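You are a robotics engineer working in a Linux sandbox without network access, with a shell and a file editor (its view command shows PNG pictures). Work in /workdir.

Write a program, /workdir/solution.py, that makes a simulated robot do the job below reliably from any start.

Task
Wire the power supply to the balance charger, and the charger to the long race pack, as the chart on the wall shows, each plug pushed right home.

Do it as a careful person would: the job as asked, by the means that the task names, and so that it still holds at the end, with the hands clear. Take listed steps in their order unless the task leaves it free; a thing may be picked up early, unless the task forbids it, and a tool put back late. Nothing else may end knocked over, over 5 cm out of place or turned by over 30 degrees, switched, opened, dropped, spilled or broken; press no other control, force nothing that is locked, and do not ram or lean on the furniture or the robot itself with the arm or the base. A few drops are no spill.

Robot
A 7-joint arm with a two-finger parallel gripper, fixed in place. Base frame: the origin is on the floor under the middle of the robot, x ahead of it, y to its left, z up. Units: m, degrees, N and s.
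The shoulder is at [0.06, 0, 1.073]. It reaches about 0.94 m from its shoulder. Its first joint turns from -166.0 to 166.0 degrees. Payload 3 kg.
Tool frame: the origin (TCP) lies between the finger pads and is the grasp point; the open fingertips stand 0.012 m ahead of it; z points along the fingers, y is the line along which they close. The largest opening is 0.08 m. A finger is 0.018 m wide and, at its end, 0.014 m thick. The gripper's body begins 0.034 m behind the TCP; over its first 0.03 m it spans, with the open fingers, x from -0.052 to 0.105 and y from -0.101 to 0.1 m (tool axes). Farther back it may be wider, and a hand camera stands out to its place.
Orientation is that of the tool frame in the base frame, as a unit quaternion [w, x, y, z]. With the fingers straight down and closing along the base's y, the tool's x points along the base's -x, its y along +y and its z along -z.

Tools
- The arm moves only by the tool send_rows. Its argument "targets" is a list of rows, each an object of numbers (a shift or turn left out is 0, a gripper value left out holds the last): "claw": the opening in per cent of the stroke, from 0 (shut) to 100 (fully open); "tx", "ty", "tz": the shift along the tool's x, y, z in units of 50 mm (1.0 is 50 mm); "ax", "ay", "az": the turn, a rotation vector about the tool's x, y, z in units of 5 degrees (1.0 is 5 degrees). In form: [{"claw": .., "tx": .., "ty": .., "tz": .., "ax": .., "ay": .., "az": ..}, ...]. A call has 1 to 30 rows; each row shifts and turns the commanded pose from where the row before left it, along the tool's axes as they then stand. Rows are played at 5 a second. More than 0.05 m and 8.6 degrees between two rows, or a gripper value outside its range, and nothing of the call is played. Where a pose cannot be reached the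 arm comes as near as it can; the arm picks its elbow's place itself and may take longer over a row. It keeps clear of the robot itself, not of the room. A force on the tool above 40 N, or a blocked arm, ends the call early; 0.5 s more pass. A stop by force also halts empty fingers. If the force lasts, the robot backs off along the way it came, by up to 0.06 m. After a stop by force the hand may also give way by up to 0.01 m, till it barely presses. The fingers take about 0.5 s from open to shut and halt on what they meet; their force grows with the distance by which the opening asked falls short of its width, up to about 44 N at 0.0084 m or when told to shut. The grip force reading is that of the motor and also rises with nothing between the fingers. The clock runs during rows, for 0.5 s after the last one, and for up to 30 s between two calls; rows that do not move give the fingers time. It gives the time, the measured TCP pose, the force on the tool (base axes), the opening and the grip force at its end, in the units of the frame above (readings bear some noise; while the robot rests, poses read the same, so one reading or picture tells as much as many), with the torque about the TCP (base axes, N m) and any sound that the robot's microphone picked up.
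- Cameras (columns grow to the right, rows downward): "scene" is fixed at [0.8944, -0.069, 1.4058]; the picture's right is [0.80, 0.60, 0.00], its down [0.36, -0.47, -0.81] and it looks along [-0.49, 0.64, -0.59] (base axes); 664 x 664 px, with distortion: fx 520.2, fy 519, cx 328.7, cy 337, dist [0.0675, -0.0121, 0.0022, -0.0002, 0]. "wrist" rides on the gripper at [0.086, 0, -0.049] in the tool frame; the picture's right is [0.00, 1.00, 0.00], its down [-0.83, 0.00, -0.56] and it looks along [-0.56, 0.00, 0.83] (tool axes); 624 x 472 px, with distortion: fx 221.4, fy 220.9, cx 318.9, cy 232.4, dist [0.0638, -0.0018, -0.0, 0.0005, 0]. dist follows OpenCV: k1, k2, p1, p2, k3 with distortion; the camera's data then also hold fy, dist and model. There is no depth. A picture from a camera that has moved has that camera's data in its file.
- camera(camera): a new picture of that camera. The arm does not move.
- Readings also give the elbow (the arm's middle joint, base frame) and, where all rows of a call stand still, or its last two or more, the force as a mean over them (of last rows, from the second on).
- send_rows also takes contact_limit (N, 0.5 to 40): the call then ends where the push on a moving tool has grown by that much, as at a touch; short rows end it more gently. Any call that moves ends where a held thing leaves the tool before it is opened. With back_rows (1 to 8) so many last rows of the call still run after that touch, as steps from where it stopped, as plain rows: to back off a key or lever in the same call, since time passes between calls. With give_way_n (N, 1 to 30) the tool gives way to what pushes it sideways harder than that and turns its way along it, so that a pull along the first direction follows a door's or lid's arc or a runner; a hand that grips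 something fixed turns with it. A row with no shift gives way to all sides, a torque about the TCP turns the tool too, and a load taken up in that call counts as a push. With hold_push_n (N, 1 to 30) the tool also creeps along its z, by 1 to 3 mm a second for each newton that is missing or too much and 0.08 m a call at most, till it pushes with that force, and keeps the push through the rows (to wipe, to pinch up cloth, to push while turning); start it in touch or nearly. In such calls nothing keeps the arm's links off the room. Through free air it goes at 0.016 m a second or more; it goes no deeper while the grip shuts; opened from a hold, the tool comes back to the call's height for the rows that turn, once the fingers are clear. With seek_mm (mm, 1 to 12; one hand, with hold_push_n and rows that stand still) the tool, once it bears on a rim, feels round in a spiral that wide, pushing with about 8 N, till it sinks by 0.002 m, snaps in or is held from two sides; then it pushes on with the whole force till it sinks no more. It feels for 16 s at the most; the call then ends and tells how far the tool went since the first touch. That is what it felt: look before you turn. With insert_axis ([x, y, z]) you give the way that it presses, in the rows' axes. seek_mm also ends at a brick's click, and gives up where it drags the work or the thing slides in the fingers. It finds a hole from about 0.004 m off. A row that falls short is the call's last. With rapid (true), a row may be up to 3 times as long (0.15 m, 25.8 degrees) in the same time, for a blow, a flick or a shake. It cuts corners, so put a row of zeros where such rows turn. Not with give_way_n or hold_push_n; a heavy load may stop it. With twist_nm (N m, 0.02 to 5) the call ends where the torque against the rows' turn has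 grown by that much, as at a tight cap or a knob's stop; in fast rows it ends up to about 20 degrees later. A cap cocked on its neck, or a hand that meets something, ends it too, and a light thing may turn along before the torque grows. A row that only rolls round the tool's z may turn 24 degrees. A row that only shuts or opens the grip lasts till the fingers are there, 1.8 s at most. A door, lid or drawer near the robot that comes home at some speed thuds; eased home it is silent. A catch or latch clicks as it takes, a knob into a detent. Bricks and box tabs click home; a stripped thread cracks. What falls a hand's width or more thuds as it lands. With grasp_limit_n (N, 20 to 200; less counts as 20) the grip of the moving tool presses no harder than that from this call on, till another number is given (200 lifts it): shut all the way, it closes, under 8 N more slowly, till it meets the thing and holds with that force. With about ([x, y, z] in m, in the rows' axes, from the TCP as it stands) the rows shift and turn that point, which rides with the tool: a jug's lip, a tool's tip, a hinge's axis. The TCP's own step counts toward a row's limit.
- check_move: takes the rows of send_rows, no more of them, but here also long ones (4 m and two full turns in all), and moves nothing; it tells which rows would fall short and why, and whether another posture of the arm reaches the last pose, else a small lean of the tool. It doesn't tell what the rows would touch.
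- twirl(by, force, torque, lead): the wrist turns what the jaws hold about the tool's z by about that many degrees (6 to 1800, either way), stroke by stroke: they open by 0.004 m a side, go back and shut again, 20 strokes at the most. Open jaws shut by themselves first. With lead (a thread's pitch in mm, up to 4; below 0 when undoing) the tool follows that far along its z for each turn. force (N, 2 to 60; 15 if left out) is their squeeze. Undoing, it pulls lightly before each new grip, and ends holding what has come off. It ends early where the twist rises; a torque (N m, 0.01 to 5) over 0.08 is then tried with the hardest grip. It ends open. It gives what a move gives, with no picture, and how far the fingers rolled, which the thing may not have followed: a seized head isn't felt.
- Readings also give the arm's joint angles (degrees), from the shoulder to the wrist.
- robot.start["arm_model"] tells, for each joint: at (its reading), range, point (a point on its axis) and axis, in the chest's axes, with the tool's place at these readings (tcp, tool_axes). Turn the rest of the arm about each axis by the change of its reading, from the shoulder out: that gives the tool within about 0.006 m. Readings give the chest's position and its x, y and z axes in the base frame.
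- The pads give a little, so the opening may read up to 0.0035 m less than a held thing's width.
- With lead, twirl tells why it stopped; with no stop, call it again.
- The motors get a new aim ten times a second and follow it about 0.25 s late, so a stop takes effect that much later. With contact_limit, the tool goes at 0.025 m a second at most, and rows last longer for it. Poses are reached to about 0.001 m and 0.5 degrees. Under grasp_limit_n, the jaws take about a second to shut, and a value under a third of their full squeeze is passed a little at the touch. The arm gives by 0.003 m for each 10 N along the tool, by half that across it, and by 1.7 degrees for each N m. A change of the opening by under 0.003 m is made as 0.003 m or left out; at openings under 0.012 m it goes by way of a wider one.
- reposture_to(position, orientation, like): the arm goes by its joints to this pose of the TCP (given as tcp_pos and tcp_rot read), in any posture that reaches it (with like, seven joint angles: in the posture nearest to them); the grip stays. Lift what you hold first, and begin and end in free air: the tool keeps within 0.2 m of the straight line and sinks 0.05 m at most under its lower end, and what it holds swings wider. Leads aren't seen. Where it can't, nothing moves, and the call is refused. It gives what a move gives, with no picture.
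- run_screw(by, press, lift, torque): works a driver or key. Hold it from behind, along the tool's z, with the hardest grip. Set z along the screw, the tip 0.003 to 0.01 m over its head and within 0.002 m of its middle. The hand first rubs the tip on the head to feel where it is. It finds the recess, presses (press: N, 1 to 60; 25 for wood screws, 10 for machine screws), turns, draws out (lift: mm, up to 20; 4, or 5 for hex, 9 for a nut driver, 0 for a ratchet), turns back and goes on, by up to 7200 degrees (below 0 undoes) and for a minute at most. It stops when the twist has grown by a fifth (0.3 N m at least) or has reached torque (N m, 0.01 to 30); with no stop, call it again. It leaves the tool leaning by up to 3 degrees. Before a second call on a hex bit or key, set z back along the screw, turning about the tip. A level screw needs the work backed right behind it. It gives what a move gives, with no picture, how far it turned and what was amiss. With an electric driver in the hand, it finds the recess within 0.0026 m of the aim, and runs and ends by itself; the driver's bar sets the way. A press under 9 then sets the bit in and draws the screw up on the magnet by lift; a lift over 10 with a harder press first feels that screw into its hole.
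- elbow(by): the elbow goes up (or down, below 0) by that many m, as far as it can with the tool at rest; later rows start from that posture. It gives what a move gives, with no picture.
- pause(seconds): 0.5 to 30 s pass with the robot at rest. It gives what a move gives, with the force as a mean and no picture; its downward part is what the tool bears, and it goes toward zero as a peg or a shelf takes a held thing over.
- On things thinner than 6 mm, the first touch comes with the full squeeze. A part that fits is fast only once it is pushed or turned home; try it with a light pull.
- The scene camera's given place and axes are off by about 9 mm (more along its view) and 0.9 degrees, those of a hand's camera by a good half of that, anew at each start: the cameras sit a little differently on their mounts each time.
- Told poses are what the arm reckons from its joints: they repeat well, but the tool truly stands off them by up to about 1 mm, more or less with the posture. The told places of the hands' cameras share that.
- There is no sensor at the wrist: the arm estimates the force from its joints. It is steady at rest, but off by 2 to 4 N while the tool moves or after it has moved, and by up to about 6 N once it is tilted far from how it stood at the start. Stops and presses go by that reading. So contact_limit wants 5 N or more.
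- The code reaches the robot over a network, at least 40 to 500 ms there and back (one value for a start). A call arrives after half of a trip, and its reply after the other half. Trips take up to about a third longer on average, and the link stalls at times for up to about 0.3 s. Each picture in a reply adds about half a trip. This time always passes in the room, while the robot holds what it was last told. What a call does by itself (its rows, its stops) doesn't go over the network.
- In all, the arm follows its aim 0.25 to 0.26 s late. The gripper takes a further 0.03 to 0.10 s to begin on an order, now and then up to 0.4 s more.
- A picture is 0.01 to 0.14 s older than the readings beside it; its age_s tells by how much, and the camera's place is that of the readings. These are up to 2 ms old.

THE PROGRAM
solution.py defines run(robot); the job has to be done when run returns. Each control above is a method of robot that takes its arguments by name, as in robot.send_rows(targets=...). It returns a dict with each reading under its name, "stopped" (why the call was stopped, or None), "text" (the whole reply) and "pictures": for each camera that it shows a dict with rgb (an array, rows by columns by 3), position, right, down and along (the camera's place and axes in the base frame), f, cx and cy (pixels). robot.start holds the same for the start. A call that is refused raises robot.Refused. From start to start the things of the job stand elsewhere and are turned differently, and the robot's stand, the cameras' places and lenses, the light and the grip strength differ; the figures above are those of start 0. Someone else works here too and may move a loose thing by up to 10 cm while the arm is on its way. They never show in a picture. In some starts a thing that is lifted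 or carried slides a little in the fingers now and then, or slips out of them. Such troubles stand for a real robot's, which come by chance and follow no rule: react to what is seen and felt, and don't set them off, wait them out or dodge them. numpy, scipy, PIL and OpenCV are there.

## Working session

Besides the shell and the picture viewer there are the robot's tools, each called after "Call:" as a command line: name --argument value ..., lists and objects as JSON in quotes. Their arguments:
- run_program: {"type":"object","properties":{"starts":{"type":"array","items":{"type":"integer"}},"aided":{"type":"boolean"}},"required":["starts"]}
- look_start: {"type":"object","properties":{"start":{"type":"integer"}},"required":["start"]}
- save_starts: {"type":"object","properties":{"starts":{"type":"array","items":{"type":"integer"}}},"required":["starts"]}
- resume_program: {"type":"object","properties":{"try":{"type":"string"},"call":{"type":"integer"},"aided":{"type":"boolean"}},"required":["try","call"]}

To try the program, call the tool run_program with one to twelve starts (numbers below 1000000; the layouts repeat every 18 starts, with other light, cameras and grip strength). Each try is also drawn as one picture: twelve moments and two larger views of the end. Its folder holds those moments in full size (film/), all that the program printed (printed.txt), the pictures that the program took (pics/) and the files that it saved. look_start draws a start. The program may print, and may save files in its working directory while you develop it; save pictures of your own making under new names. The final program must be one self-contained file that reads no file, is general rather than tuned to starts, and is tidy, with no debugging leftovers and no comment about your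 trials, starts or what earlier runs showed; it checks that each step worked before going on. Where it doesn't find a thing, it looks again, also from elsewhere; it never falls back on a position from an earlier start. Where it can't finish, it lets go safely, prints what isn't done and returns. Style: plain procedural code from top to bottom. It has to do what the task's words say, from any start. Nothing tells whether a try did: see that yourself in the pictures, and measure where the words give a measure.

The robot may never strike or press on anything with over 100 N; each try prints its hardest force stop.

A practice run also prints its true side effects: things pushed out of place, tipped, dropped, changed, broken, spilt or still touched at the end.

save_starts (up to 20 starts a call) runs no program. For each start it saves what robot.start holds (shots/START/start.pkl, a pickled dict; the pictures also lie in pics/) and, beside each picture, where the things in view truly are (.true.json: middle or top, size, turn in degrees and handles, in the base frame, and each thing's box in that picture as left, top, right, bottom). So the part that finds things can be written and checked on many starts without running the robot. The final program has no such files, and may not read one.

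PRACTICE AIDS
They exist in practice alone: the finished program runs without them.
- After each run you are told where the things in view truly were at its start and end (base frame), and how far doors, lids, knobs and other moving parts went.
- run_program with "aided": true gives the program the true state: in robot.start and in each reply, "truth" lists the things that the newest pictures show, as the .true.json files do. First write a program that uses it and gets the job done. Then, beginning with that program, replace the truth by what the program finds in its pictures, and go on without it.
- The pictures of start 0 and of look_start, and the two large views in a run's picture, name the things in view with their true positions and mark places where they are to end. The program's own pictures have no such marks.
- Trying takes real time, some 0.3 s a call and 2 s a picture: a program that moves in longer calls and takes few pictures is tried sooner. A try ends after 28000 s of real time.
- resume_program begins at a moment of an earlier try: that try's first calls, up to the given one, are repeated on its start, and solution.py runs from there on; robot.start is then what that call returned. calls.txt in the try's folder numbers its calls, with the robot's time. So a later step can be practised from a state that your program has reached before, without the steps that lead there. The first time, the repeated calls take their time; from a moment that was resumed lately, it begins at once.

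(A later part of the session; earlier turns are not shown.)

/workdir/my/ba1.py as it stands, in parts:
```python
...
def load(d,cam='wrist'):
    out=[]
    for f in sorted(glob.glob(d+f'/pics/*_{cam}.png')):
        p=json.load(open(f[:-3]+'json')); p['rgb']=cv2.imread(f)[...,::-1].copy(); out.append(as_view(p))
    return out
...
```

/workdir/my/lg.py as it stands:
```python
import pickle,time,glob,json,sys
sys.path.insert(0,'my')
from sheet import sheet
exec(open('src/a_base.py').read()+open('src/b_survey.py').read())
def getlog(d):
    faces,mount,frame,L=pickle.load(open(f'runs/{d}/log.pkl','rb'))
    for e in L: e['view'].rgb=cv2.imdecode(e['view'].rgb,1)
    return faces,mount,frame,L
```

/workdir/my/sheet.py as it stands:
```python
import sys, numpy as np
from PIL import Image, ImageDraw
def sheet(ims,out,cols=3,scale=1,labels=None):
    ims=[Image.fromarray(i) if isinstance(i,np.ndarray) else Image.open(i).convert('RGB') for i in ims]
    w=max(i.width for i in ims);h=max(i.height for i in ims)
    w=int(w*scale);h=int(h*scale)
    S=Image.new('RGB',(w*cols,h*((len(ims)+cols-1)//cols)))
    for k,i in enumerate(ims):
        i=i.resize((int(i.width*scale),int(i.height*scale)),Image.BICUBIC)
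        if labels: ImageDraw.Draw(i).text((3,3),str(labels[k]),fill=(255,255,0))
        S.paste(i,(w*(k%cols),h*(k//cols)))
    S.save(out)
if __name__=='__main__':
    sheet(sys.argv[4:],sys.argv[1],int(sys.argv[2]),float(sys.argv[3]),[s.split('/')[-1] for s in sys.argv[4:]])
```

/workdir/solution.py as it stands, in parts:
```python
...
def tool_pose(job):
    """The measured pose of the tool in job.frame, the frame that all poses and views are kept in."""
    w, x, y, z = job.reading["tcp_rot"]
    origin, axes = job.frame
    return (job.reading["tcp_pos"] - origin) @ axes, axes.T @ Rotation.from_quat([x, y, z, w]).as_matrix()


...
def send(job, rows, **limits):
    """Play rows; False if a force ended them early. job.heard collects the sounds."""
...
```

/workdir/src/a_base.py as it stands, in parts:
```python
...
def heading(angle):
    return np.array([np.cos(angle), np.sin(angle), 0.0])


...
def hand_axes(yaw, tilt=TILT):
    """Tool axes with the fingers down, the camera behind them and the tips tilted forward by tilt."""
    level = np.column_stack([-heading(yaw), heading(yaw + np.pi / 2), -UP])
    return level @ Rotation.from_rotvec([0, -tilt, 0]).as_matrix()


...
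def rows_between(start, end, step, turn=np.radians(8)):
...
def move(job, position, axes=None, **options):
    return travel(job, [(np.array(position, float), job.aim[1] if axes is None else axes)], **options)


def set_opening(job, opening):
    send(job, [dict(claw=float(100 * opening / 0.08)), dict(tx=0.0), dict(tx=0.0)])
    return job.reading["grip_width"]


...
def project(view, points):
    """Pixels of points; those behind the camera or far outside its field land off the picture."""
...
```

View /workdir/my/z.png

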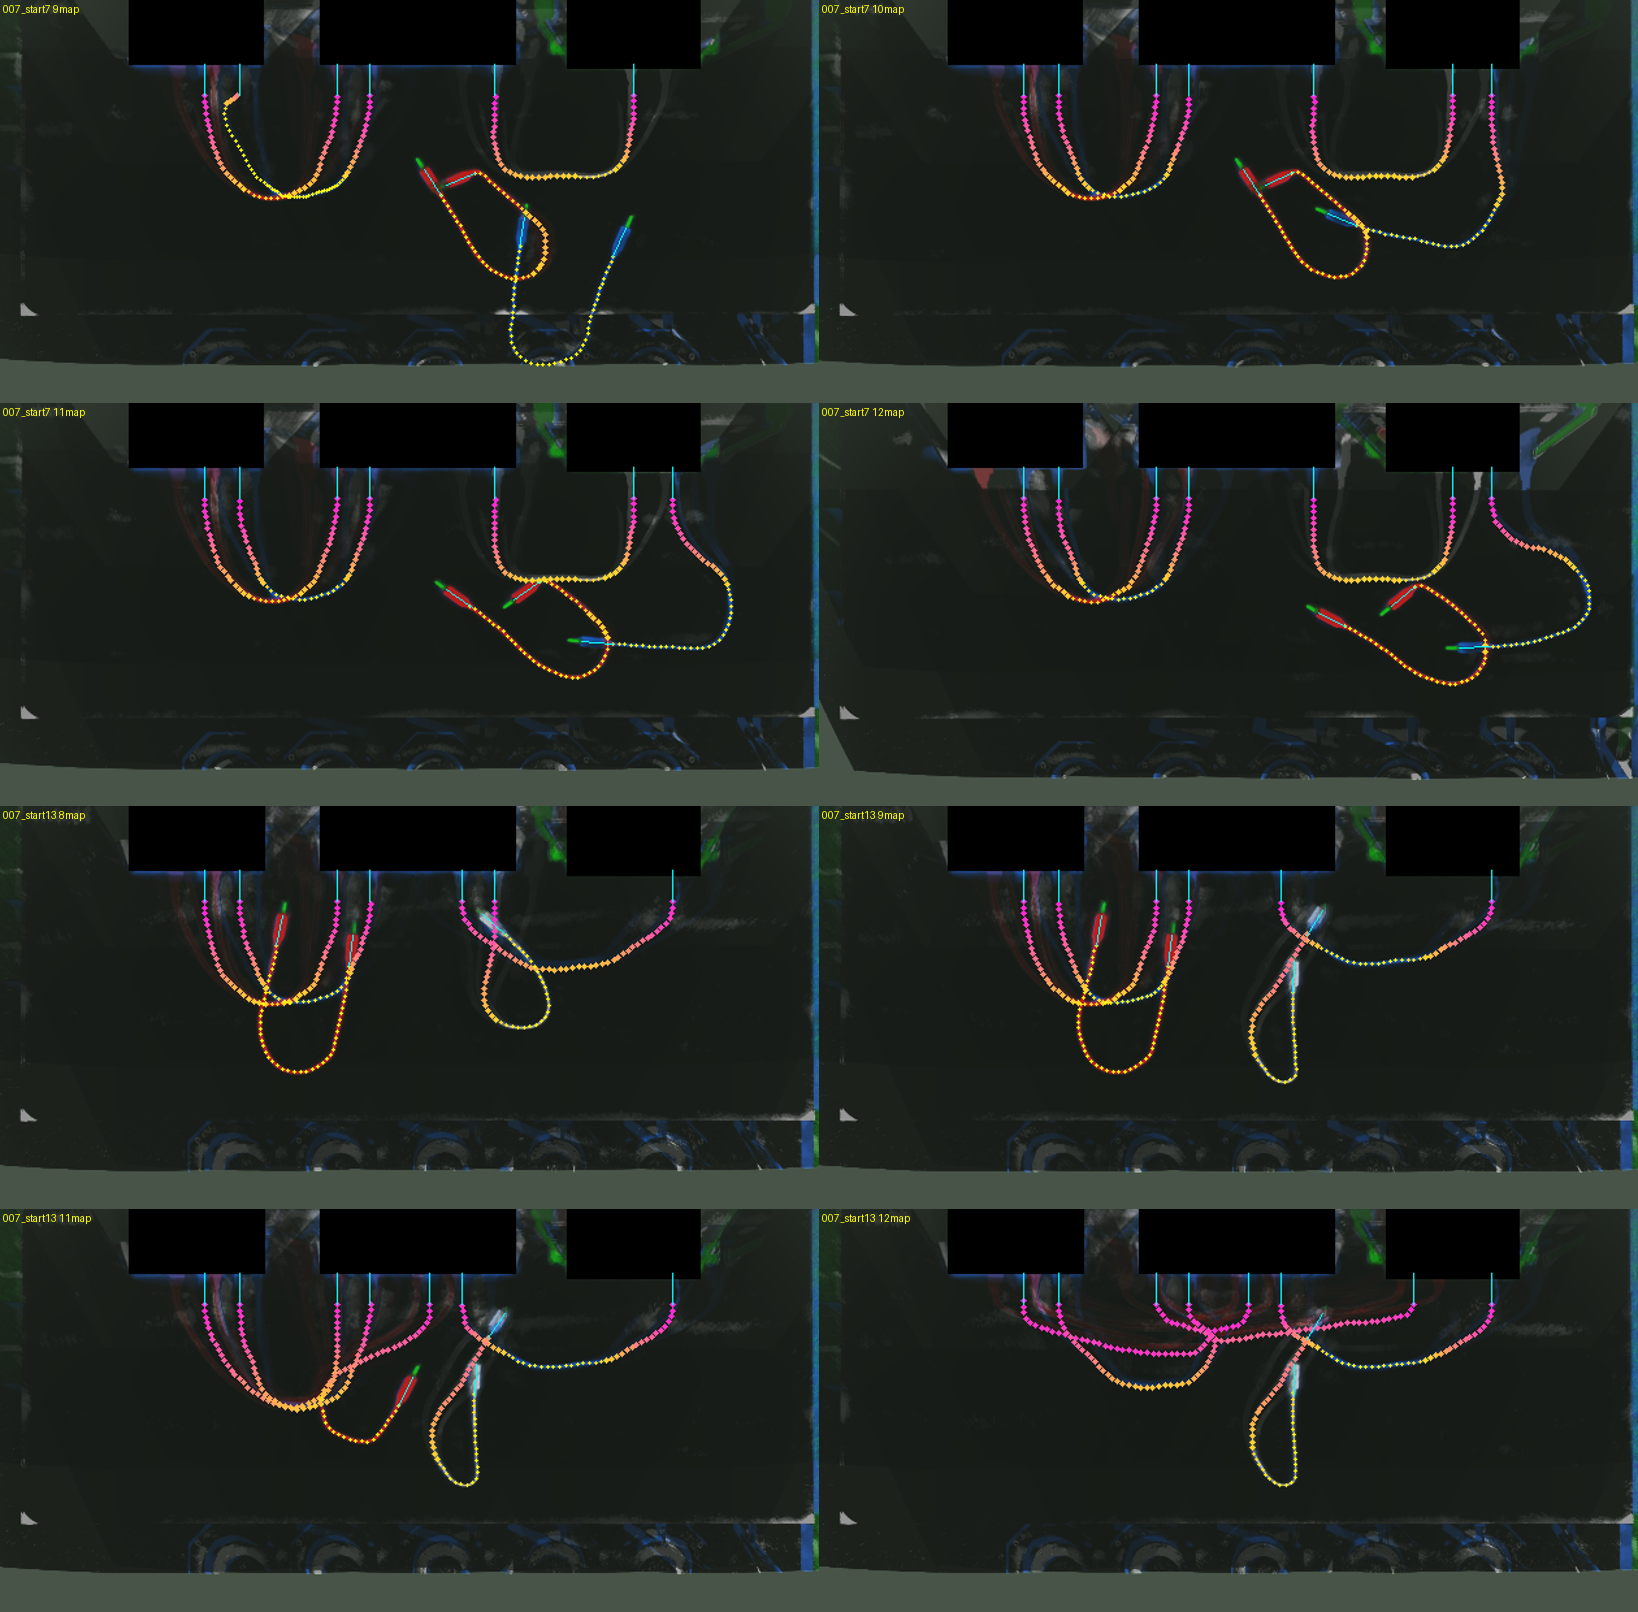

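```bash
cd /workdir && for s in 0 4 11 15; do echo == $s; grep -E "push|PLUG|take True|stop|DRAG|MOVED" runs/007_start$s/dev.txt | grep -v "PLUG False" | awk '/stop/{n++; if(n>3)next} {print}' | cut -c1-130 | head -34; done; sed -n 1,12p runs/007_start7/calls.txt | cut -c1-200
```

```text
== 0
  take True dz0.7 t101 p-91,138,15 w10.8  
  push True w10.8 went [22.   0.8 -0.9] x-18 tip [-3.8  0.3  1.6] tilt90 
  PLUG True ('charger', 'IN +')
  take True dz0.2 t177 p-97,212,15 w10.8  
  push False w10.4 went [ 6.7  0.6 -4.7] x-32 tip [ 0.4 -0.9  0.3] tilt96 t193 p-32,154,46 w9.6 stopped in row 3: it sank and bear
    stop t202 p-96,212,18 w9.6 stopped in row 9: the force on the tool changed by as much as was aske 
  take True dz-0.4 t255 p-90,215,14 w10.8  
  push True w10.8 went [18.5  0.5  0.9] x-20 tip [ 0.5 -0.4 -1.1] tilt92 
  PLUG True ('supply', '+')
  take True dz-0.1 t317 p-182,2,14 w10.8  
  push True w10.8 went [21.8  0.3  0. ] x-17 tip [-3.8 -0.   0.9] tilt92 
  PLUG True ('supply', '-')
  take True dz-0.3 t386 p-196,-68,14 w10.8  
  push True w10.8 went [23.3  0.8 -1. ] x-22 tip [-5.2  0.   1.2] tilt91 
  PLUG True ('charger', 'IN -')
  take True dz-0.3 t452 p-90,-153,14 w10.8  
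  push True w10.8 went [21.4  0.5 -0.5] x-17 tip [-4.   0.6  1.2] tilt91 
  PLUG True ('pack', '+')
  take True dz1.2 t516 p-127,-84,16 w10.8  
  push True w10.8 went [21.8 -0.  -0.5] x-18 tip [-3.2  0.5  1.2] tilt91 
  PLUG True ('charger', 'OUT +')
  take True dz0.7 t580 p-139,-324,15 w10.8  
  push True w9.6 went [22.3  1.1  1.3] x-23 tip [-3.3  1.1 -1.3] tilt95 
  PLUG True ('charger', 'OUT -')
  take True dz1.8 t649 p-171,-384,16 w10.8  
  push True w10.8 went [24.5  0.3 -0.9] x-14 tip [-6.1 -0.   1.6] tilt90 
  PLUG True ('pack', '-')
    stop t716 p-127,-348,14 w11.6 stopped in row 9: the force on the tool changed by as much as was aske 
  take True dz1.0 t717 p-127,-348,14 w2.4  
  DRAG True white -23,-358,6,-4,0 at -128,-347,13,-8 to -217,-334,13 room8.8 merit5.7
  take True dz0.2 t773 p-131,-351,15 w10.8  
  push True w10.8 went [14.8  0.4 -0.6] x-18 tip [ 0.2 -0.4  1.2] tilt91 
  PLUG True ('pack', 'BAL')
  take True dz1.1 t838 p-137,-278,14 w2.4  
== 4
  take True dz0.5 t114 p-50,92,15 w11.0  
  push True w11.0 went [21.9 -0.9 -1. ] x-17 tip [-5.7 -0.4  0.1] tilt94 
  PLUG True ('supply', '-')
  take True dz-0.1 t189 p-94,20,14 w9.9  
  push False w9.9 went [14.9 -1.2 -5.3] x-25 tip [-6.8  0.6  3.3] tilt96 t208 p-25,-39,46 w9.9 stopped in row 3: it sank and bears
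    stop t209 p-28,-39,45 w9.9 stopped in row 3: the force on the tool changed by as much as was aske 
    stop t211 p-28,-39,46 w9.9 stopped in row 1: the force on the tool changed by as much as was aske 
== 11
  take True dz0.1 t119 p-59,90,15 w10.8  
  push True w10.8 went [23.2 -1.1  0.2] x-16 tip [-7.1  0.6 -0.1] tilt92 
  PLUG True ('supply', '-')
  take True dz-0.4 t193 p-55,8,14 w11.1  
  push False w11.1 went [8.1 6.5 0.2] x-37 tip [-5.5  0.5  2.5] tilt93 t220 p-37,-32,51 w9.9  
    stop t286 p-45,10,28 w20.9 stopped in row 5: the force on the tool changed by as much as was aske 
    stop t342 p-44,10,29 w20.9 stopped in row 6: the force on the tool changed by as much as was aske 
    stop t399 p-45,10,29 w20.9 stopped in row 5: the force on the tool changed by as much as was aske 
== 15
  take True dz-0.1 t120 p-198,180,14 w10.6  
  push True w10.6 went [21.8  0.4  0. ] x-23 tip [-5.7 -0.4  0.4] tilt90 
  PLUG True ('charger', 'IN +')
  take True dz-0.2 t203 p-151,229,14 w11.0  
  push False w10.3 went [13.6  1.  -4. ] x-25 tip [-5.2  1.   0.9] tilt94 t223 p-25,154,47 w9.9 stopped in row 3: it sank and bear
    stop t225 p-29,154,46 w9.9 stopped in row 3: the force on the tool changed by as much as was aske 
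    stop t227 p-29,154,51 w9.9 stopped in row 1: the force on the tool changed by as much as was aske 
1 6.8 s send_rows
2 7.0 s camera
3 9.6 s send_rows
4 9.8 s camera
5 13.8 s send_rows
6 14.0 s camera
7 16.7 s send_rows
8 16.9 s camera
9 21.4 s send_rows
10 21.5 s camera
11 24.9 s send_rows
12 25.1 s camera
```

```bash
cd /workdir && ls shots/0 shots/0/pics; python3 -c "
import json
t=json.load(open('shots/0/pics/000_scene.true.json'))
for x in (t if isinstance(t,list) else t['things']): print({k:v for k,v in x.items() if k!='box'})
" | cut -c1-260
```

```text
shots/0:
pics
start.pkl

shots/0/pics:
000_scene.json
000_scene.png
000_scene.true.json
000_wrist.json
000_wrist.png
000_wrist.true.json
{'name': 'red charging lead', 'centre': [0.129, 0.648, 0.753], 'corners': [[0.08, 0.622, 0.752], [0.122, 0.592, 0.752], [0.208, 0.685, 0.755], [0.141, 0.735, 0.755]], 'top_z': 0.755}
{'name': 'red lead plug', 'centre': [0.158, 0.759, 0.755], 'size': [0.012, 0.011, 0.045], 'yaw': -37.0, 'tilt': 90, 'foot_top_z': [0.75, 0.761]}
{'name': 'red lead plug', 'centre': [0.226, 0.708, 0.755], 'size': [0.012, 0.011, 0.045], 'yaw': -37.0, 'tilt': 90, 'foot_top_z': [0.75, 0.761]}
{'name': 'black charging lead', 'centre': [0.187, 0.458, 0.751], 'corners': [[0.164, 0.408, 0.748], [0.274, 0.456, 0.755], [0.235, 0.531, 0.755], [0.129, 0.465, 0.75]], 'top_z': 0.755}
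{'name': 'black lead plug', 'centre': [0.261, 0.544, 0.755], 'size': [0.012, 0.011, 0.045], 'yaw': -62.0, 'tilt': 90, 'foot_top_z': [0.75, 0.761]}
{'name': 'black lead plug', 'centre': [0.3, 0.47, 0.755], 'size': [0.012, 0.011, 0.045], 'yaw': -62.0, 'tilt': 90, 'foot_top_z': [0.75, 0.761]}
{'name': 'red charging lead', 'centre': [0.358, 0.414, 0.753], 'corners': [[0.322, 0.373, 0.752], [0.371, 0.359, 0.752], [0.419, 0.476, 0.755], [0.339, 0.5, 0.755]], 'top_z': 0.755}
{'name': 'red lead plug', 'centre': [0.347, 0.528, 0.755], 'size': [0.012, 0.011, 0.045], 'yaw': -16.0, 'tilt': 90, 'foot_top_z': [0.75, 0.761]}
{'name': 'red lead plug', 'centre': [0.428, 0.505, 0.755], 'size': [0.012, 0.011, 0.045], 'yaw': -16.0, 'tilt': 90, 'foot_top_z': [0.75, 0.761]}
{'name': 'white charging lead', 'centre': [0.505, 0.354, 0.753], 'corners': [[0.495, 0.299, 0.752], [0.59, 0.373, 0.755], [0.534, 0.436, 0.755], [0.448, 0.346, 0.752]], 'top_z': 0.755}
{'name': 'white lead plug', 'centre': [0.554, 0.453, 0.755], 'size': [0.012, 0.011, 0.039], 'yaw': -48.0, 'tilt': 90, 'foot_top_z': [0.75, 0.761]}
{'name': 'white lead plug', 'centre': [0.61, 0.391, 0.755], 'size': [0.012, 0.011, 0.039], 'yaw': -48.0, 'tilt': 90, 'foot_top_z': [0.75, 0.761]}
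{'name': 'black charging lead', 'centre': [0.438, 0.273, 0.753], 'corners': [[0.406, 0.228, 0.752], [0.523, 0.254, 0.755], [0.499, 0.335, 0.756], [0.383, 0.29, 0.752]], 'top_z': 0.757}
{'name': 'black lead plug', 'centre': [0.528, 0.343, 0.756], 'size': [0.012, 0.011, 0.045], 'yaw': -74.0, 'tilt': 88, 'foot_top_z': [0.75, 0.762]}
{'name': 'black lead plug', 'centre': [0.552, 0.262, 0.755], 'size': [0.012, 0.011, 0.045], 'yaw': -74.0, 'tilt': 90, 'foot_top_z': [0.75, 0.761]}
```

```bash
cd /workdir && cat > my/t1.py <<'EOF'
exec(open('my/lg.py').read())
ims=[];labs=[]
for d in ['007_start0','007_start4','007_start15','007_start7','007_start13']:
    L=getlog(d)[3]
    for e in L:
        if e['tag'].endswith('pre'):
            v=e['view']; p,R=e['tool']; c=project(v,p+R@[0,0,0.009]).astype(int)
            t=min(e['truth'],key=lambda t:np.linalg.norm(t[1]-p))
            if t[0]=='black' and e['w']>0.0105: continue
            im=v.rgb[c[1]-50:c[1]+70,c[0]-30:c[0]+30]
            im=(255*(im/255.)**0.7).astype(np.uint8)
            ims.append(cv2.resize(im,None,fx=3.5,fy=3.5,interpolation=cv2.INTER_CUBIC)); labs.append('%s %s w%.1f t%d'%(d[9:],e['tag'],e['w']*1000,t[3]))
sheet(ims[:24],'my/z.png',8,1,labs)
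EOF
python3 my/t1.py
```

```text
(no output)
```

View /workdir/my/z.png

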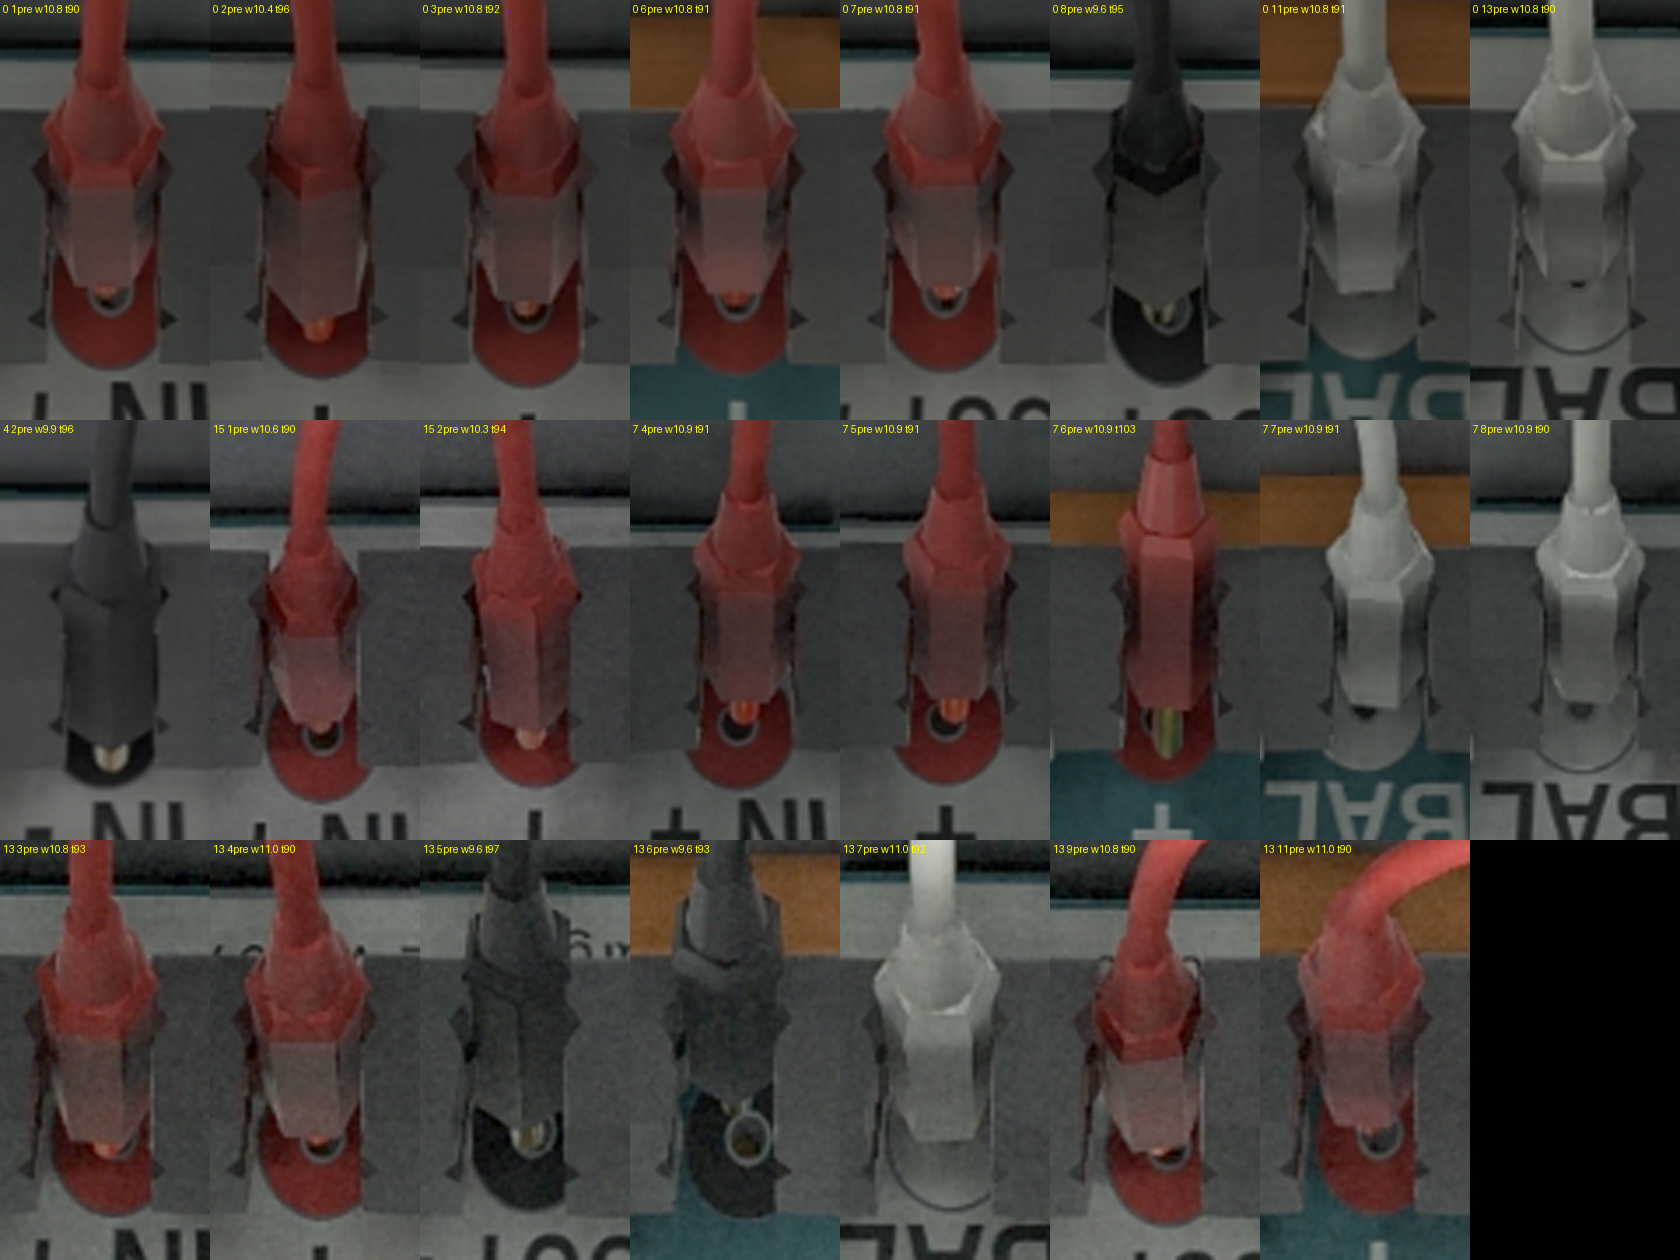

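```bash
cd /workdir && for p in "0 193" "4 208" "15 223" "7 199" "7 487" "11 220"; do set -- $p; echo "== $1"; awk -v t=$2 '$2>t-25 && $2<t+3' runs/007_start$1/calls.txt | tr '\n' ';'; echo; done
cat > my/exp.py <<'EOF'
# usage: python3 my/exp.py RUN body.py  -> solution.py that resumes with the survey of RUN
import sys,pickle,subprocess,numpy as np
faces,mount,frame,L=pickle.load(open(f'runs/{sys.argv[1]}/log.pkl','rb'))
src=''.join(open(f'src/{n}.py').read() for n in ('a_base','b_survey','c_map','d_plan','e_act'))
src+=f'''
from numpy import array
def mkjob(robot):
    job = SimpleNamespace(robot=robot, reading=robot.start, heard="", frame={frame!r}, mount={mount!r}, faces={faces!r}, seated=set(), random=np.random.default_rng(0))
    job.aim = tool_pose(job)
    return job
def st(job, tag=''):
    r=job.reading; p,R=tool_pose(job); o,A=job.frame; e=''
    T=[t for t in r.get('truth') or [] if 'plug' in t['name']]
    if T:
        t=min(T,key=lambda t:np.linalg.norm((np.array(t['centre'])-o)@A-p)); e='plug %s t%d'%((((np.array(t['centre'])-o)@A)*1000).round(0),t['tilt'])
    print(tag,'t%.0f'%r['time_s'],(p*1000).round(1),'tilt%.1f'%np.degrees(np.arcsin(R[0,2])),'w%.1f'%(r['grip_width']*1000),'F',(np.array(r['force'])@A).round(0),'M',(np.array(r['moment'])@A).round(2),e,(r.get('stopped') or '')[17:70],job.heard); job.heard=''
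'''
open('solution.py','w').write(src+open(sys.argv[2]).read())
EOF
cat > my/e1.py <<'EOF'
def run(robot):
    job=mkjob(robot); st(job,'start'); print(robot.start['text'][:900])
    ax=[float(v) for v in job.aim[1][0]]
    for i in range(2):
        send(job,[dict(tx=0.0)]*10,hold_push_n=28,give_way_n=3,insert_axis=ax); st(job,'give')
EOF
python3 my/exp.py 007_start4 my/e1.py
```

```text
== 0
74 168.6 s send_rows;75 168.7 s camera;76 173.0 s send_rows;77 175.7 s send_rows;78 177.2 s send_rows;79 184.8 s send_rows;80 185.9 s send_rows;81 186.1 s camera;82 193.6 s send_rows;83 195.7 s send_rows;
== 4
76 184.6 s send_rows;77 187.5 s send_rows;78 189.2 s send_rows;79 196.9 s send_rows;80 198.2 s send_rows;81 198.6 s camera;82 208.3 s send_rows;83 209.8 s send_rows;
== 15
76 198.9 s send_rows;77 201.9 s send_rows;78 203.7 s send_rows;79 213.6 s send_rows;80 215.0 s send_rows;81 215.5 s camera;82 223.8 s send_rows;83 225.4 s send_rows;
== 7
79 180.6 s send_rows;80 181.7 s send_rows;81 181.9 s camera;82 199.6 s send_rows;83 201.7 s send_rows;
== 7
197 468.7 s send_rows;198 469.8 s send_rows;199 470.0 s camera;200 487.7 s send_rows;
== 11
79 200.4 s send_rows;80 201.7 s send_rows;81 202.2 s camera;82 220.4 s send_rows;83 222.8 s send_rows;
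```

Call:
resume_program --try "007_start4" --call 82 --aided true

```text
start 4: the program ran to its end; ended at 214 s after 2 calls; force stops 0; side effects: charge black b is still touched; picture: runs/008_start4/film.png
truly, at the start (base frame, m): red charging lead middle [0.416, 0.511, 0.753]; red lead plug middle [0.516, 0.566, 0.755], turned -83.0 degrees; red lead plug middle [0.526, 0.482, 0.755], turned -83.0 degrees; black charging lead middle [0.438, 0.408, 0.753]; black lead plug middle [0.55, 0.388, 0.755], turned -122.0 degrees; black lead plug middle [0.506, 0.316, 0.755], turned -122.0 degrees; red charging lead middle [0.388, 0.17, 0.753]; red lead plug middle [0.484, 0.232, 0.755], turned -79.0 degrees; red lead plug middle [0.5, 0.149, 0.755], turned -79.0 degrees; white charging lead middle [0.379, 0.066, 0.753]; white lead plug middle [0.474, 0.112, 0.755], turned -90.0 degrees; white lead plug middle [0.489, 0.028, 0.755], turned -87.0 degrees; black charging lead middle [0.37, 0.044, 0.753]; black lead plug middle [0.483, 0.062, 0.755], turned -102.0 degrees; black lead plug middle [0.463, -0.02, 0.755], turned -103.0 degrees
truly, at the end (base frame, m): red charging lead middle [0.416, 0.511, 0.753]; red lead plug middle [0.516, 0.566, 0.755], turned -83.0 degrees; red lead plug middle [0.526, 0.482, 0.755], turned -83.0 degrees; black charging lead middle [0.482, 0.342, 0.771]; black lead plug middle [0.583, 0.415, 0.792], turned -90.0 degrees; black lead plug middle [0.579, 0.264, 0.791], turned -88.0 degrees; red charging lead middle [0.388, 0.17, 0.753]; red lead plug middle [0.484, 0.232, 0.755], turned -79.0 degrees; red lead plug middle [0.5, 0.149, 0.755], turned -79.0 degrees; white charging lead middle [0.379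, 0.066, 0.753]; white lead plug middle [0.474, 0.112, 0.755], turned -90.0 degrees; white lead plug middle [0.489, 0.028, 0.755], turned -87.0 degrees; black charging lead middle [0.37, 0.044, 0.753]; black lead plug middle [0.483, 0.062, 0.755], turned -102.0 degrees; black lead plug middle [0.463, -0.02, 0.755], turned -103.0 degrees
start t208 [-24.6 -38.5  45.8] tilt4.9 w9.9 F [-2. -2. -0.] M [ 0.09 -0.09 -0.07] plug [-14. -39.  42.] t94  it sank and bears again, or is held from two sides;  
time_s: 208.3
tcp_pos: [0.5666, 0.2646, 0.7952]
tcp_rot: [0.043, 0.001, 0.999, -0.006]
force: [-2.2, -2.0, -0.5]
mean force: [-10.79, -1.61, 0.81]
moment: [0.09, -0.09, -0.07]
grip_width: 0.0099
grip_force: 36.0
joint angles: [39.9, 30.4, -11.0, 124.5, 6.7, 21.8, 24.5]
elbow: [0.2468, 0.1347, 1.3041]
joints allow a turn about the tool's z of: [130.0, -280.0]
the tool went since the first touch: [0.0091, -0.0008, -0.0047]
chest position: [0.0, -0.0002, 1.0729]
chest axes: [[1.0, 0.0, 0.0], [0.0, 1.0, 0.0], [0.0, 0.0, 1.0]]
stopped in row 3: it sank and bears again, or is held from two sides; the commanded pose is now the measured one
give t211 [-22.9 -38.8  46.2] tilt4.1 w9.9 F [-27.  -0.   1.] M [ 0.1  -0.05 -0.09] plug [-13. -39.  42.] t93  
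give t214 [-22.5 -38.8  46.2] tilt4.1 w9.9 F [-28.  -2.   2.] M [ 0.08 -0.04 -0.1 ] plug [-12. -39.  42.] t93
```

```bash
cd /workdir && cat > my/e1.py <<'EOF'
def run(robot):
    job=mkjob(robot); st(job,'start')
    set_opening(job,0.014); st(job,'open')
    p=job.aim[0]; p=np.array([p[0],p[1],0.0505]); move(job,p,hand_axes(0),step=0.002); st(job,'moved')
    set_opening(job,0); st(job,'shut')
    ax=[float(v) for v in job.aim[1][0]]
    send(job,[dict(tx=0.0)]*10,hold_push_n=28,insert_axis=ax); st(job,'push')
EOF
python3 my/exp.py 007_start4 my/e1.py
```

```text
(no output)
```

Call:
resume_program --try "007_start4" --call 82 --aided true

```text
start 4: the program ran to its end; ended at 216 s after 4 calls; force stops 0; side effects: charge black b is still touched; picture: runs/009_start4/film.png
truly, at the start (base frame, m): red charging lead middle [0.416, 0.511, 0.753]; red lead plug middle [0.516, 0.566, 0.755], turned -83.0 degrees; red lead plug middle [0.526, 0.482, 0.755], turned -83.0 degrees; black charging lead middle [0.438, 0.408, 0.753]; black lead plug middle [0.55, 0.388, 0.755], turned -122.0 degrees; black lead plug middle [0.506, 0.316, 0.755], turned -122.0 degrees; red charging lead middle [0.388, 0.17, 0.753]; red lead plug middle [0.484, 0.232, 0.755], turned -79.0 degrees; red lead plug middle [0.5, 0.149, 0.755], turned -79.0 degrees; white charging lead middle [0.379, 0.066, 0.753]; white lead plug middle [0.474, 0.112, 0.755], turned -90.0 degrees; white lead plug middle [0.489, 0.028, 0.755], turned -87.0 degrees; black charging lead middle [0.37, 0.044, 0.753]; black lead plug middle [0.483, 0.062, 0.755], turned -102.0 degrees; black lead plug middle [0.463, -0.02, 0.755], turned -103.0 degrees
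truly, at the end (base frame, m): red charging lead middle [0.416, 0.511, 0.753]; red lead plug middle [0.516, 0.566, 0.755], turned -83.0 degrees; red lead plug middle [0.526, 0.482, 0.755], turned -83.0 degrees; black charging lead middle [0.483, 0.342, 0.771]; black lead plug middle [0.583, 0.415, 0.792], turned -90.0 degrees; black lead plug middle [0.579, 0.264, 0.791], turned -89.0 degrees; red charging lead middle [0.388, 0.17, 0.753]; red lead plug middle [0.484, 0.232, 0.755], turned -79.0 degrees; red lead plug middle [0.5, 0.149, 0.755], turned -79.0 degrees; white charging lead middle [0.379, 0.066, 0.753]; white lead plug middle [0.474, 0.112, 0.755], turned -90.0 degrees; white lead plug middle [0.489, 0.028, 0.755], turned -87.0 degrees; black charging lead middle [0.37, 0.044, 0.753]; black lead plug middle [0.483, 0.062, 0.755], turned -102.0 degrees; black lead plug middle [0.463, -0.02, 0.755], turned -103.0 degrees
start t208 [-24.6 -38.5  45.8] tilt4.9 w9.9 F [-2. -2. -0.] M [ 0.09 -0.09 -0.07] plug [-14. -39.  42.] t94  it sank and bears again, or is held from two sides;  
open t210 [-24.7 -38.4  45.7] tilt4.9 w13.9 F [-1. -1. -1.] M [ 0.09 -0.1  -0.05] plug [-14. -39.  42.] t93  
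moved t212 [-23.7 -38.5  50.3] tilt8.1 w13.9 F [-1. -2. -0.] M [ 0.13 -0.17 -0.06] plug [-14. -39.  42.] t93  
shut t213 [-23.8 -38.5  50. ] tilt8.1 w9.9 F [-2. -2. -0.] M [ 0.17 -0.18 -0.06] plug [-14. -39.  42.] t93  
push t216 [-21.7 -38.5  50.6] tilt7.3 w9.9 F [-27.  -6.   6.] M [ 0.07 -0.11 -0.17] plug [-12. -39.  42.] t92
```

```bash
cd /workdir && cat > my/e1.py <<'EOF'
def run(robot):
    job=mkjob(robot); st(job,'start')
    p,R=job.aim
    for i in range(1,12):
        ok=send(job,rows_between((p+(i-1)*0.001*heading(0),R),(p+i*0.001*heading(0),R),0.002)+[dict(tx=0.0)]); st(job,'%d'%i)
        if not ok: break
EOF
python3 my/exp.py 007_start4 my/e1.py
```

```text
(no output)
```

Call:
resume_program --try "007_start4" --call 82 --aided true

```text
start 4: the program ran to its end; ended at 223 s after 11 calls; force stops 0; side effects: charge black b is still touched; picture: runs/010_start4/film.png
truly, at the start (base frame, m): red charging lead middle [0.416, 0.511, 0.753]; red lead plug middle [0.516, 0.566, 0.755], turned -83.0 degrees; red lead plug middle [0.526, 0.482, 0.755], turned -83.0 degrees; black charging lead middle [0.438, 0.408, 0.753]; black lead plug middle [0.55, 0.388, 0.755], turned -122.0 degrees; black lead plug middle [0.506, 0.316, 0.755], turned -122.0 degrees; red charging lead middle [0.388, 0.17, 0.753]; red lead plug middle [0.484, 0.232, 0.755], turned -79.0 degrees; red lead plug middle [0.5, 0.149, 0.755], turned -79.0 degrees; white charging lead middle [0.379, 0.066, 0.753]; white lead plug middle [0.474, 0.112, 0.755], turned -90.0 degrees; white lead plug middle [0.489, 0.028, 0.755], turned -87.0 degrees; black charging lead middle [0.37, 0.044, 0.753]; black lead plug middle [0.483, 0.062, 0.755], turned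 -102.0 degrees; black lead plug middle [0.463, -0.02, 0.755], turned -103.0 degrees
truly, at the end (base frame, m): red charging lead middle [0.416, 0.511, 0.753]; red lead plug middle [0.516, 0.566, 0.755], turned -83.0 degrees; red lead plug middle [0.526, 0.482, 0.755], turned -83.0 degrees; black charging lead middle [0.482, 0.343, 0.77]; black lead plug middle [0.583, 0.415, 0.792], turned -90.0 degrees; black lead plug middle [0.577, 0.264, 0.791], turned -88.0 degrees; red charging lead middle [0.388, 0.17, 0.753]; red lead plug middle [0.484, 0.232, 0.755], turned -79.0 degrees; red lead plug middle [0.5, 0.149, 0.755], turned -79.0 degrees; white charging lead middle [0.379, 0.066, 0.753]; white lead plug middle [0.474, 0.112, 0.755], turned -90.0 degrees; white lead plug middle [0.489, 0.028, 0.755], turned -87.0 degrees; black charging lead middle [0.37, 0.044, 0.753]; black lead plug middle [0.483, 0.062, 0.755], turned -102.0 degrees; black lead plug middle [0.463, -0.02, 0.755], turned -103.0 degrees
start t208 [-24.6 -38.5  45.8] tilt4.9 w9.9 F [-2. -2. -0.] M [ 0.09 -0.09 -0.07] plug [-14. -39.  42.] t94  it sank and bears again, or is held from two sides;  
1 t210 [-24.6 -38.4  45.8] tilt4.9 w9.9 F [-6. -3.  1.] M [ 0.09 -0.16 -0.1 ] plug [-14. -39.  42.] t94  
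2 t211 [-24.6 -38.4  45.8] tilt4.9 w9.9 F [-8. -2.  1.] M [ 0.08 -0.15 -0.13] plug [-14. -39.  42.] t94  
3 t212 [-24.6 -38.4  45.8] tilt4.8 w9.9 F [-12.  -3.   2.] M [ 0.09 -0.19 -0.13] plug [-14. -39.  42.] t94  
4 t214 [-24.6 -38.4  45.8] tilt4.8 w9.9 F [-14.  -3.   3.] M [ 0.1  -0.2  -0.15] plug [-14. -39.  42.] t94  
5 t215 [-24.6 -38.4  45.9] tilt4.7 w9.9 F [-18.  -4.   4.] M [ 0.1  -0.19 -0.16] plug [-14. -39.  42.] t94  
6 t216 [-24.6 -38.4  45.9] tilt4.7 w9.9 F [-18.  -4.   4.] M [ 0.08 -0.18 -0.15] plug [-14. -39.  42.] t94  
7 t217 [-24.6 -38.4  45.8] tilt4.7 w9.9 F [-23.  -5.   7.] M [ 0.07 -0.24 -0.18] plug [-14. -39.  42.] t94  
8 t219 [-24.6 -38.4  45.9] tilt4.6 w9.9 F [-24.  -4.   6.] M [ 0.08 -0.24 -0.2 ] plug [-14. -39.  42.] t93  
9 t220 [-24.5 -38.3  45.8] tilt4.6 w9.9 F [-29.  -6.   9.] M [ 0.07 -0.27 -0.2 ] plug [-14. -39.  42.] t94  
10 t221 [-24.2 -38.4  45.9] tilt4.5 w9.9 F [-29.  -5.   8.] M [ 0.06 -0.16 -0.23] plug [-14. -39.  42.] t94  
11 t222 [-24.2 -38.4  45.8] tilt4.5 w9.9 F [-31.  -5.  10.] M [ 0.04 -0.19 -0.23] plug [-14. -39.  42.] t94
```

```bash
cd /workdir && cat > my/e1.py <<'EOF'
def run(robot):
    job=mkjob(robot); st(job,'start')
    p,R=job.aim; m=np.array([0,p[1],0.042]); Q=Rotation.from_rotvec([0,np.radians(3.5),0]).as_matrix()
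    move(job,m+Q@(p-m),Q@R,step=0.001); st(job,'turned')
    ax=[float(v) for v in job.aim[1][0]]
    send(job,[dict(tx=0.0)]*10,hold_push_n=28,insert_axis=ax); st(job,'push')
    send(job,[dict(tx=0.0)]*10,hold_push_n=28,insert_axis=ax); st(job,'push')
EOF
python3 my/exp.py 007_start4 my/e1.py
```

```text
(no output)
```

Call:
resume_program --try "007_start4" --call 82 --aided true

```text
start 4: the program ran to its end; ended at 216 s after 3 calls; force stops 0; side effects: charge black b is still touched; picture: runs/011_start4/film.png
truly, at the start (base frame, m): red charging lead middle [0.416, 0.511, 0.753]; red lead plug middle [0.516, 0.566, 0.755], turned -83.0 degrees; red lead plug middle [0.526, 0.482, 0.755], turned -83.0 degrees; black charging lead middle [0.438, 0.408, 0.753]; black lead plug middle [0.55, 0.388, 0.755], turned -122.0 degrees; black lead plug middle [0.506, 0.316, 0.755], turned -122.0 degrees; red charging lead middle [0.388, 0.17, 0.753]; red lead plug middle [0.484, 0.232, 0.755], turned -79.0 degrees; red lead plug middle [0.5, 0.149, 0.755], turned -79.0 degrees; white charging lead middle [0.379, 0.066, 0.753]; white lead plug middle [0.474, 0.112, 0.755], turned -90.0 degrees; white lead plug middle [0.489, 0.028, 0.755], turned -87.0 degrees; black charging lead middle [0.37, 0.044, 0.753]; black lead plug middle [0.483, 0.062, 0.755], turned -102.0 degrees; black lead plug middle [0.463, -0.02, 0.755], turned -103.0 degrees
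truly, at the end (base frame, m): red charging lead middle [0.416, 0.511, 0.753]; red lead plug middle [0.516, 0.566, 0.755], turned -83.0 degrees; red lead plug middle [0.526, 0.482, 0.755], turned -83.0 degrees; black charging lead middle [0.485, 0.341, 0.771]; black lead plug middle [0.583, 0.415, 0.792], turned -90.0 degrees; black lead plug middle [0.584, 0.264, 0.792], turned -90.0 degrees; red charging lead middle [0.388, 0.17, 0.753]; red lead plug middle [0.484, 0.232, 0.755], turned -79.0 degrees; red lead plug middle [0.5, 0.149, 0.755], turned -79.0 degrees; white charging lead middle [0.379, 0.066, 0.753]; white lead plug middle [0.474, 0.112, 0.755], turned -90.0 degrees; white lead plug middle [0.489, 0.028, 0.755], turned -87.0 degrees; black charging lead middle [0.37, 0.044, 0.753]; black lead plug middle [0.483, 0.062, 0.755], turned -102.0 degrees; black lead plug middle [0.463, -0.02, 0.755], turned -103.0 degrees
start t208 [-24.6 -38.5  45.8] tilt4.9 w9.9 F [-2. -2. -0.] M [ 0.09 -0.09 -0.07] plug [-14. -39.  42.] t94  it sank and bears again, or is held from two sides;  
turned t210 [-24.4 -38.7  47.1] tilt1.9 w9.9 F [-2. -2.  1.] M [ 0.29 -0.07 -0.08] plug [-14. -39.  43.] t91  
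push t213 [-17.4 -38.4  47.7] tilt1.3 w9.9 F [-29.  -6.   8.] M [ 0.13 -0.31 -0.17] plug [ -7. -39.  43.] t90  heard: snap
push t216 [-17.4 -38.4  47.6] tilt1.3 w9.9 F [-29.  -6.   8.] M [ 0.16 -0.29 -0.16] plug [ -7. -39.  43.] t90
```

```bash
cd /workdir && cat > my/e1.py <<'EOF'
def run(robot):
    job=mkjob(robot); st(job,'start'); print([l for l in robot.start['text'].split('\n') if 'touch' in l or 'stopped' in l], list(robot.start))
    for pitch,yaw in ((2,0),(2,0),(2,0),(-2,0),(-2,0),(0,2),(0,-2),(0,-2),(0,2),(-2,0),(-2,0)):
        p,R=tool_pose(job); m=np.array([0,p[1],0.042])
        send(job,[dict(ay=pitch/15,az=yaw/15)]*3+[dict(tx=0.0)]*4,hold_push_n=28,insert_axis=[float(v) for v in R[0]],about=[float(v) for v in R.T@(m-p)])
        h=job.heard; st(job,'%d %d'%(pitch,yaw))
        if 'snap' in h: break
EOF
python3 my/exp.py 007_start15 my/e1.py
```

```text
(no output)
```

Call:
resume_program --try "007_start15" --call 82 --aided true

```text
start 15: the program ran to its end; ended at 229 s after 2 calls; force stops 0; side effects: charge red a is still touched; picture: runs/012_start15/film.png
truly, at the start (base frame, m): red charging lead middle [-0.09, 0.624, 0.752]; red lead plug middle [-0.008, 0.703, 0.755], turned -68.0 degrees; red lead plug middle [0.024, 0.625, 0.755], turned -68.0 degrees; black charging lead middle [0.096, 0.611, 0.753]; black lead plug middle [0.191, 0.673, 0.755], turned -79.0 degrees; black lead plug middle [0.208, 0.59, 0.755], turned -79.0 degrees; red charging lead middle [0.243, 0.439, 0.753]; red lead plug middle [0.276, 0.548, 0.755], turned -39.0 degrees; red lead plug middle [0.342, 0.496, 0.755], turned -39.0 degrees; white charging lead middle [0.348, 0.309, 0.753]; white lead plug middle [0.375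, 0.417, 0.755], turned -36.0 degrees; white lead plug middle [0.442, 0.367, 0.755], turned -36.0 degrees; black charging lead middle [0.303, 0.216, 0.752]; black lead plug middle [0.347, 0.32, 0.756], turned -45.0 degrees; black lead plug middle [0.408, 0.262, 0.755], turned -45.0 degrees; teal club t-shirt middle [0.676, 0.049, 0.798], its own corners (two of the hem, then the upper outer ends) [[0.748, -0.012, 0.757], [0.655, 0.043, 0.756], [0.824, 0.084, 0.766], [0.682, -0.042, 0.755]], the middle of its top edge [0.62, 0.15, 0.758], 12% lying open
truly, at the end (base frame, m): red charging lead middle [0.145, 0.61, 0.773]; red lead plug middle [0.161, 0.734, 0.791], turned -44.0 degrees; black charging lead middle [0.104, 0.611, 0.753]; black lead plug middle [0.191, 0.673, 0.755], turned -79.0 degrees; red charging lead middle [0.243, 0.439, 0.753]; white charging lead middle [0.348, 0.309, 0.753]; black charging lead middle [0.303, 0.216, 0.752]; black lead plug middle [0.347, 0.32, 0.756], turned -45.0 degrees; black lead plug middle [0.408, 0.262, 0.755], turned -45.0 degrees
start t224 [-24.9 153.6  46.5] tilt4.2 w9.9 F [-3.  2. -1.] M [-0.13 -0.09  0.  ] plug [-16. 154.  41.] t94  it sank and bears again, or is held from two sides;  
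['the tool went since the first touch: [0.0064, 0.0071, -0.0023]', 'stopped in row 3: it sank and bears again, or is held from two sides; the commanded pose is now the measured one'] ['stopped', 'text', 'time_s', 'tcp_pos', 'tcp_rot', 'force', 'mean force', 'moment', 'grip_width', 'grip_force', 'joint angles', 'elbow', "joints allow a turn about the tool's z of", 'the tool went since the first touch', 'chest position', 'chest axes', 'stopped in row 3', 'truth', 'pictures', 'arm_model']
2 0 t226 [-22.8 154.1  47.2] tilt1.6 w9.9 F [-29. -11.   6.] M [-0.13  0.04 -0.24] plug [-13. 154.  41.] t93  
2 0 t229 [-17.8 153.8  47.4] tilt0.7 w9.9 F [-18.  -4.   3.] M [-1.22 -0.54 -1.03] plug [ -9. 154.  41.] t92  heard: snap
```

```bash
cd /workdir && python3 my/exp.py 007_start0 my/e1.py
```

```text
(no output)
```

Call:
resume_program --try "007_start0" --call 82 --aided true

```text
start 0: the program ran to its end; ended at 217 s after 11 calls; force stops 0; side effects: charge red a is still touched; picture: runs/013_start0/film.png
truly, at the start (base frame, m): red charging lead middle [0.129, 0.648, 0.753]; red lead plug middle [0.158, 0.759, 0.755], turned -37.0 degrees; red lead plug middle [0.226, 0.708, 0.755], turned -37.0 degrees; black charging lead middle [0.187, 0.458, 0.751]; black lead plug middle [0.261, 0.544, 0.755], turned -62.0 degrees; black lead plug middle [0.3, 0.47, 0.755], turned -62.0 degrees; red charging lead middle [0.358, 0.414, 0.753]; red lead plug middle [0.347, 0.528, 0.755], turned -16.0 degrees; red lead plug middle [0.428, 0.505, 0.755], turned -16.0 degrees; white charging lead middle [0.505, 0.354, 0.753]; white lead plug middle [0.554, 0.453, 0.755], turned -48.0 degrees; white lead plug middle [0.61, 0.391, 0.755], turned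 -48.0 degrees; black charging lead middle [0.438, 0.273, 0.753]; black lead plug middle [0.528, 0.343, 0.756], turned -74.0 degrees; black lead plug middle [0.552, 0.262, 0.755], turned -74.0 degrees
truly, at the end (base frame, m): red charging lead middle [0.251, 0.641, 0.768]; red lead plug middle [0.26, 0.763, 0.787], turned -54.0 degrees; red lead plug middle [0.376, 0.661, 0.792], turned -45.0 degrees; black charging lead middle [0.187, 0.458, 0.751]; black lead plug middle [0.261, 0.544, 0.755], turned -62.0 degrees; black lead plug middle [0.3, 0.47, 0.755], turned -62.0 degrees; red charging lead middle [0.358, 0.414, 0.753]; red lead plug middle [0.347, 0.528, 0.755], turned -16.0 degrees; red lead plug middle [0.428, 0.505, 0.755], turned -16.0 degrees; white charging lead middle [0.505, 0.354, 0.753]; white lead plug middle [0.554, 0.453, 0.755], turned -48.0 degrees; white lead plug middle [0.61, 0.391, 0.755], turned -48.0 degrees; black charging lead middle [0.438, 0.273, 0.753]; black lead plug middle [0.528, 0.343, 0.756], turned -74.0 degrees; black lead plug middle [0.552, 0.262, 0.755], turned -74.0 degrees
start t194 [-32.1 153.6  46.3] tilt6.0 w9.6 F [-3. -1.  1.] M [ 0.01 -0.01 -0.19] plug [-16. 154.  40.] t100  it sank and bears again, or is held from two sides;  
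['the tool went since the first touch: [0.0035, 0.0041, -0.004]', 'stopped in row 3: it sank and bears again, or is held from two sides; the commanded pose is now the measured one'] ['stopped', 'text', 'time_s', 'tcp_pos', 'tcp_rot', 'force', 'mean force', 'moment', 'grip_width', 'grip_force', 'joint angles', 'elbow', "joints allow a turn about the tool's z of", 'the tool went since the first touch', 'chest position', 'chest axes', 'stopped in row 3', 'truth', 'pictures', 'arm_model']
2 0 t196 [-31.  154.2  46.6] tilt3.8 w9.6 F [-25.  -6.   6.] M [ 0.04 -0.16 -0.37] plug [-15. 154.  39.] t101  
2 0 t198 [-30.2 154.5  47.1] tilt1.4 w9.6 F [-28.  -6.   5.] M [-0.01 -0.13 -0.36] plug [-15. 154.  40.] t100  
2 0 t200 [-29.8 154.4  47.7] tilt-0.5 w9.6 F [-25.  -5.   5.] M [-0.01 -0.07 -0.33] plug [-15. 154.  40.] t99  
-2 0 t202 [-29.8 154.4  46.8] tilt1.2 w9.6 F [-29.  -6.   6.] M [-0.01  0.09 -0.34] plug [-15. 154.  39.] t101  
-2 0 t204 [-29.9 154.5  45.6] tilt3.1 w9.6 F [-26.  -5.   6.] M [-0.03  0.16 -0.21] plug [-15. 154.  39.] t103  
0 2 t206 [-29.8 154.9  45.4] tilt3.4 w9.6 F [-28.  -7.   6.] M [-0.06  0.08  0.03] plug [-15. 154.  39.] t103  
0 -2 t208 [-29.6 154.7  45.5] tilt3.2 w9.6 F [-27.  -5.   6.] M [-0.01  0.1  -0.34] plug [-15. 154.  39.] t103  
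0 -2 t210 [-29.5 154.2  45.6] tilt3.1 w9.6 F [-28.  -5.   6.] M [-0.11 -0.01 -0.47] plug [-15. 154.  39.] t103  
0 2 t212 [-29.5 154.3  45.5] tilt3.3 w9.6 F [-28.  -7.   6.] M [-0.14  0.03 -0.23] plug [-15. 154.  39.] t103  
-2 0 t215 [-29.5 154.3  45.2] tilt5.3 w9.6 F [-28.  -7.   6.] M [-0.06  0.08 -0.15] plug [-15. 154.  38.] t104  
-2 0 t217 [-29.7 154.3  44.9] tilt6.8 w9.6 F [-29.  -7.   8.] M [-0.04  0.12 -0.25] plug [-15. 154.  38.] t104
```

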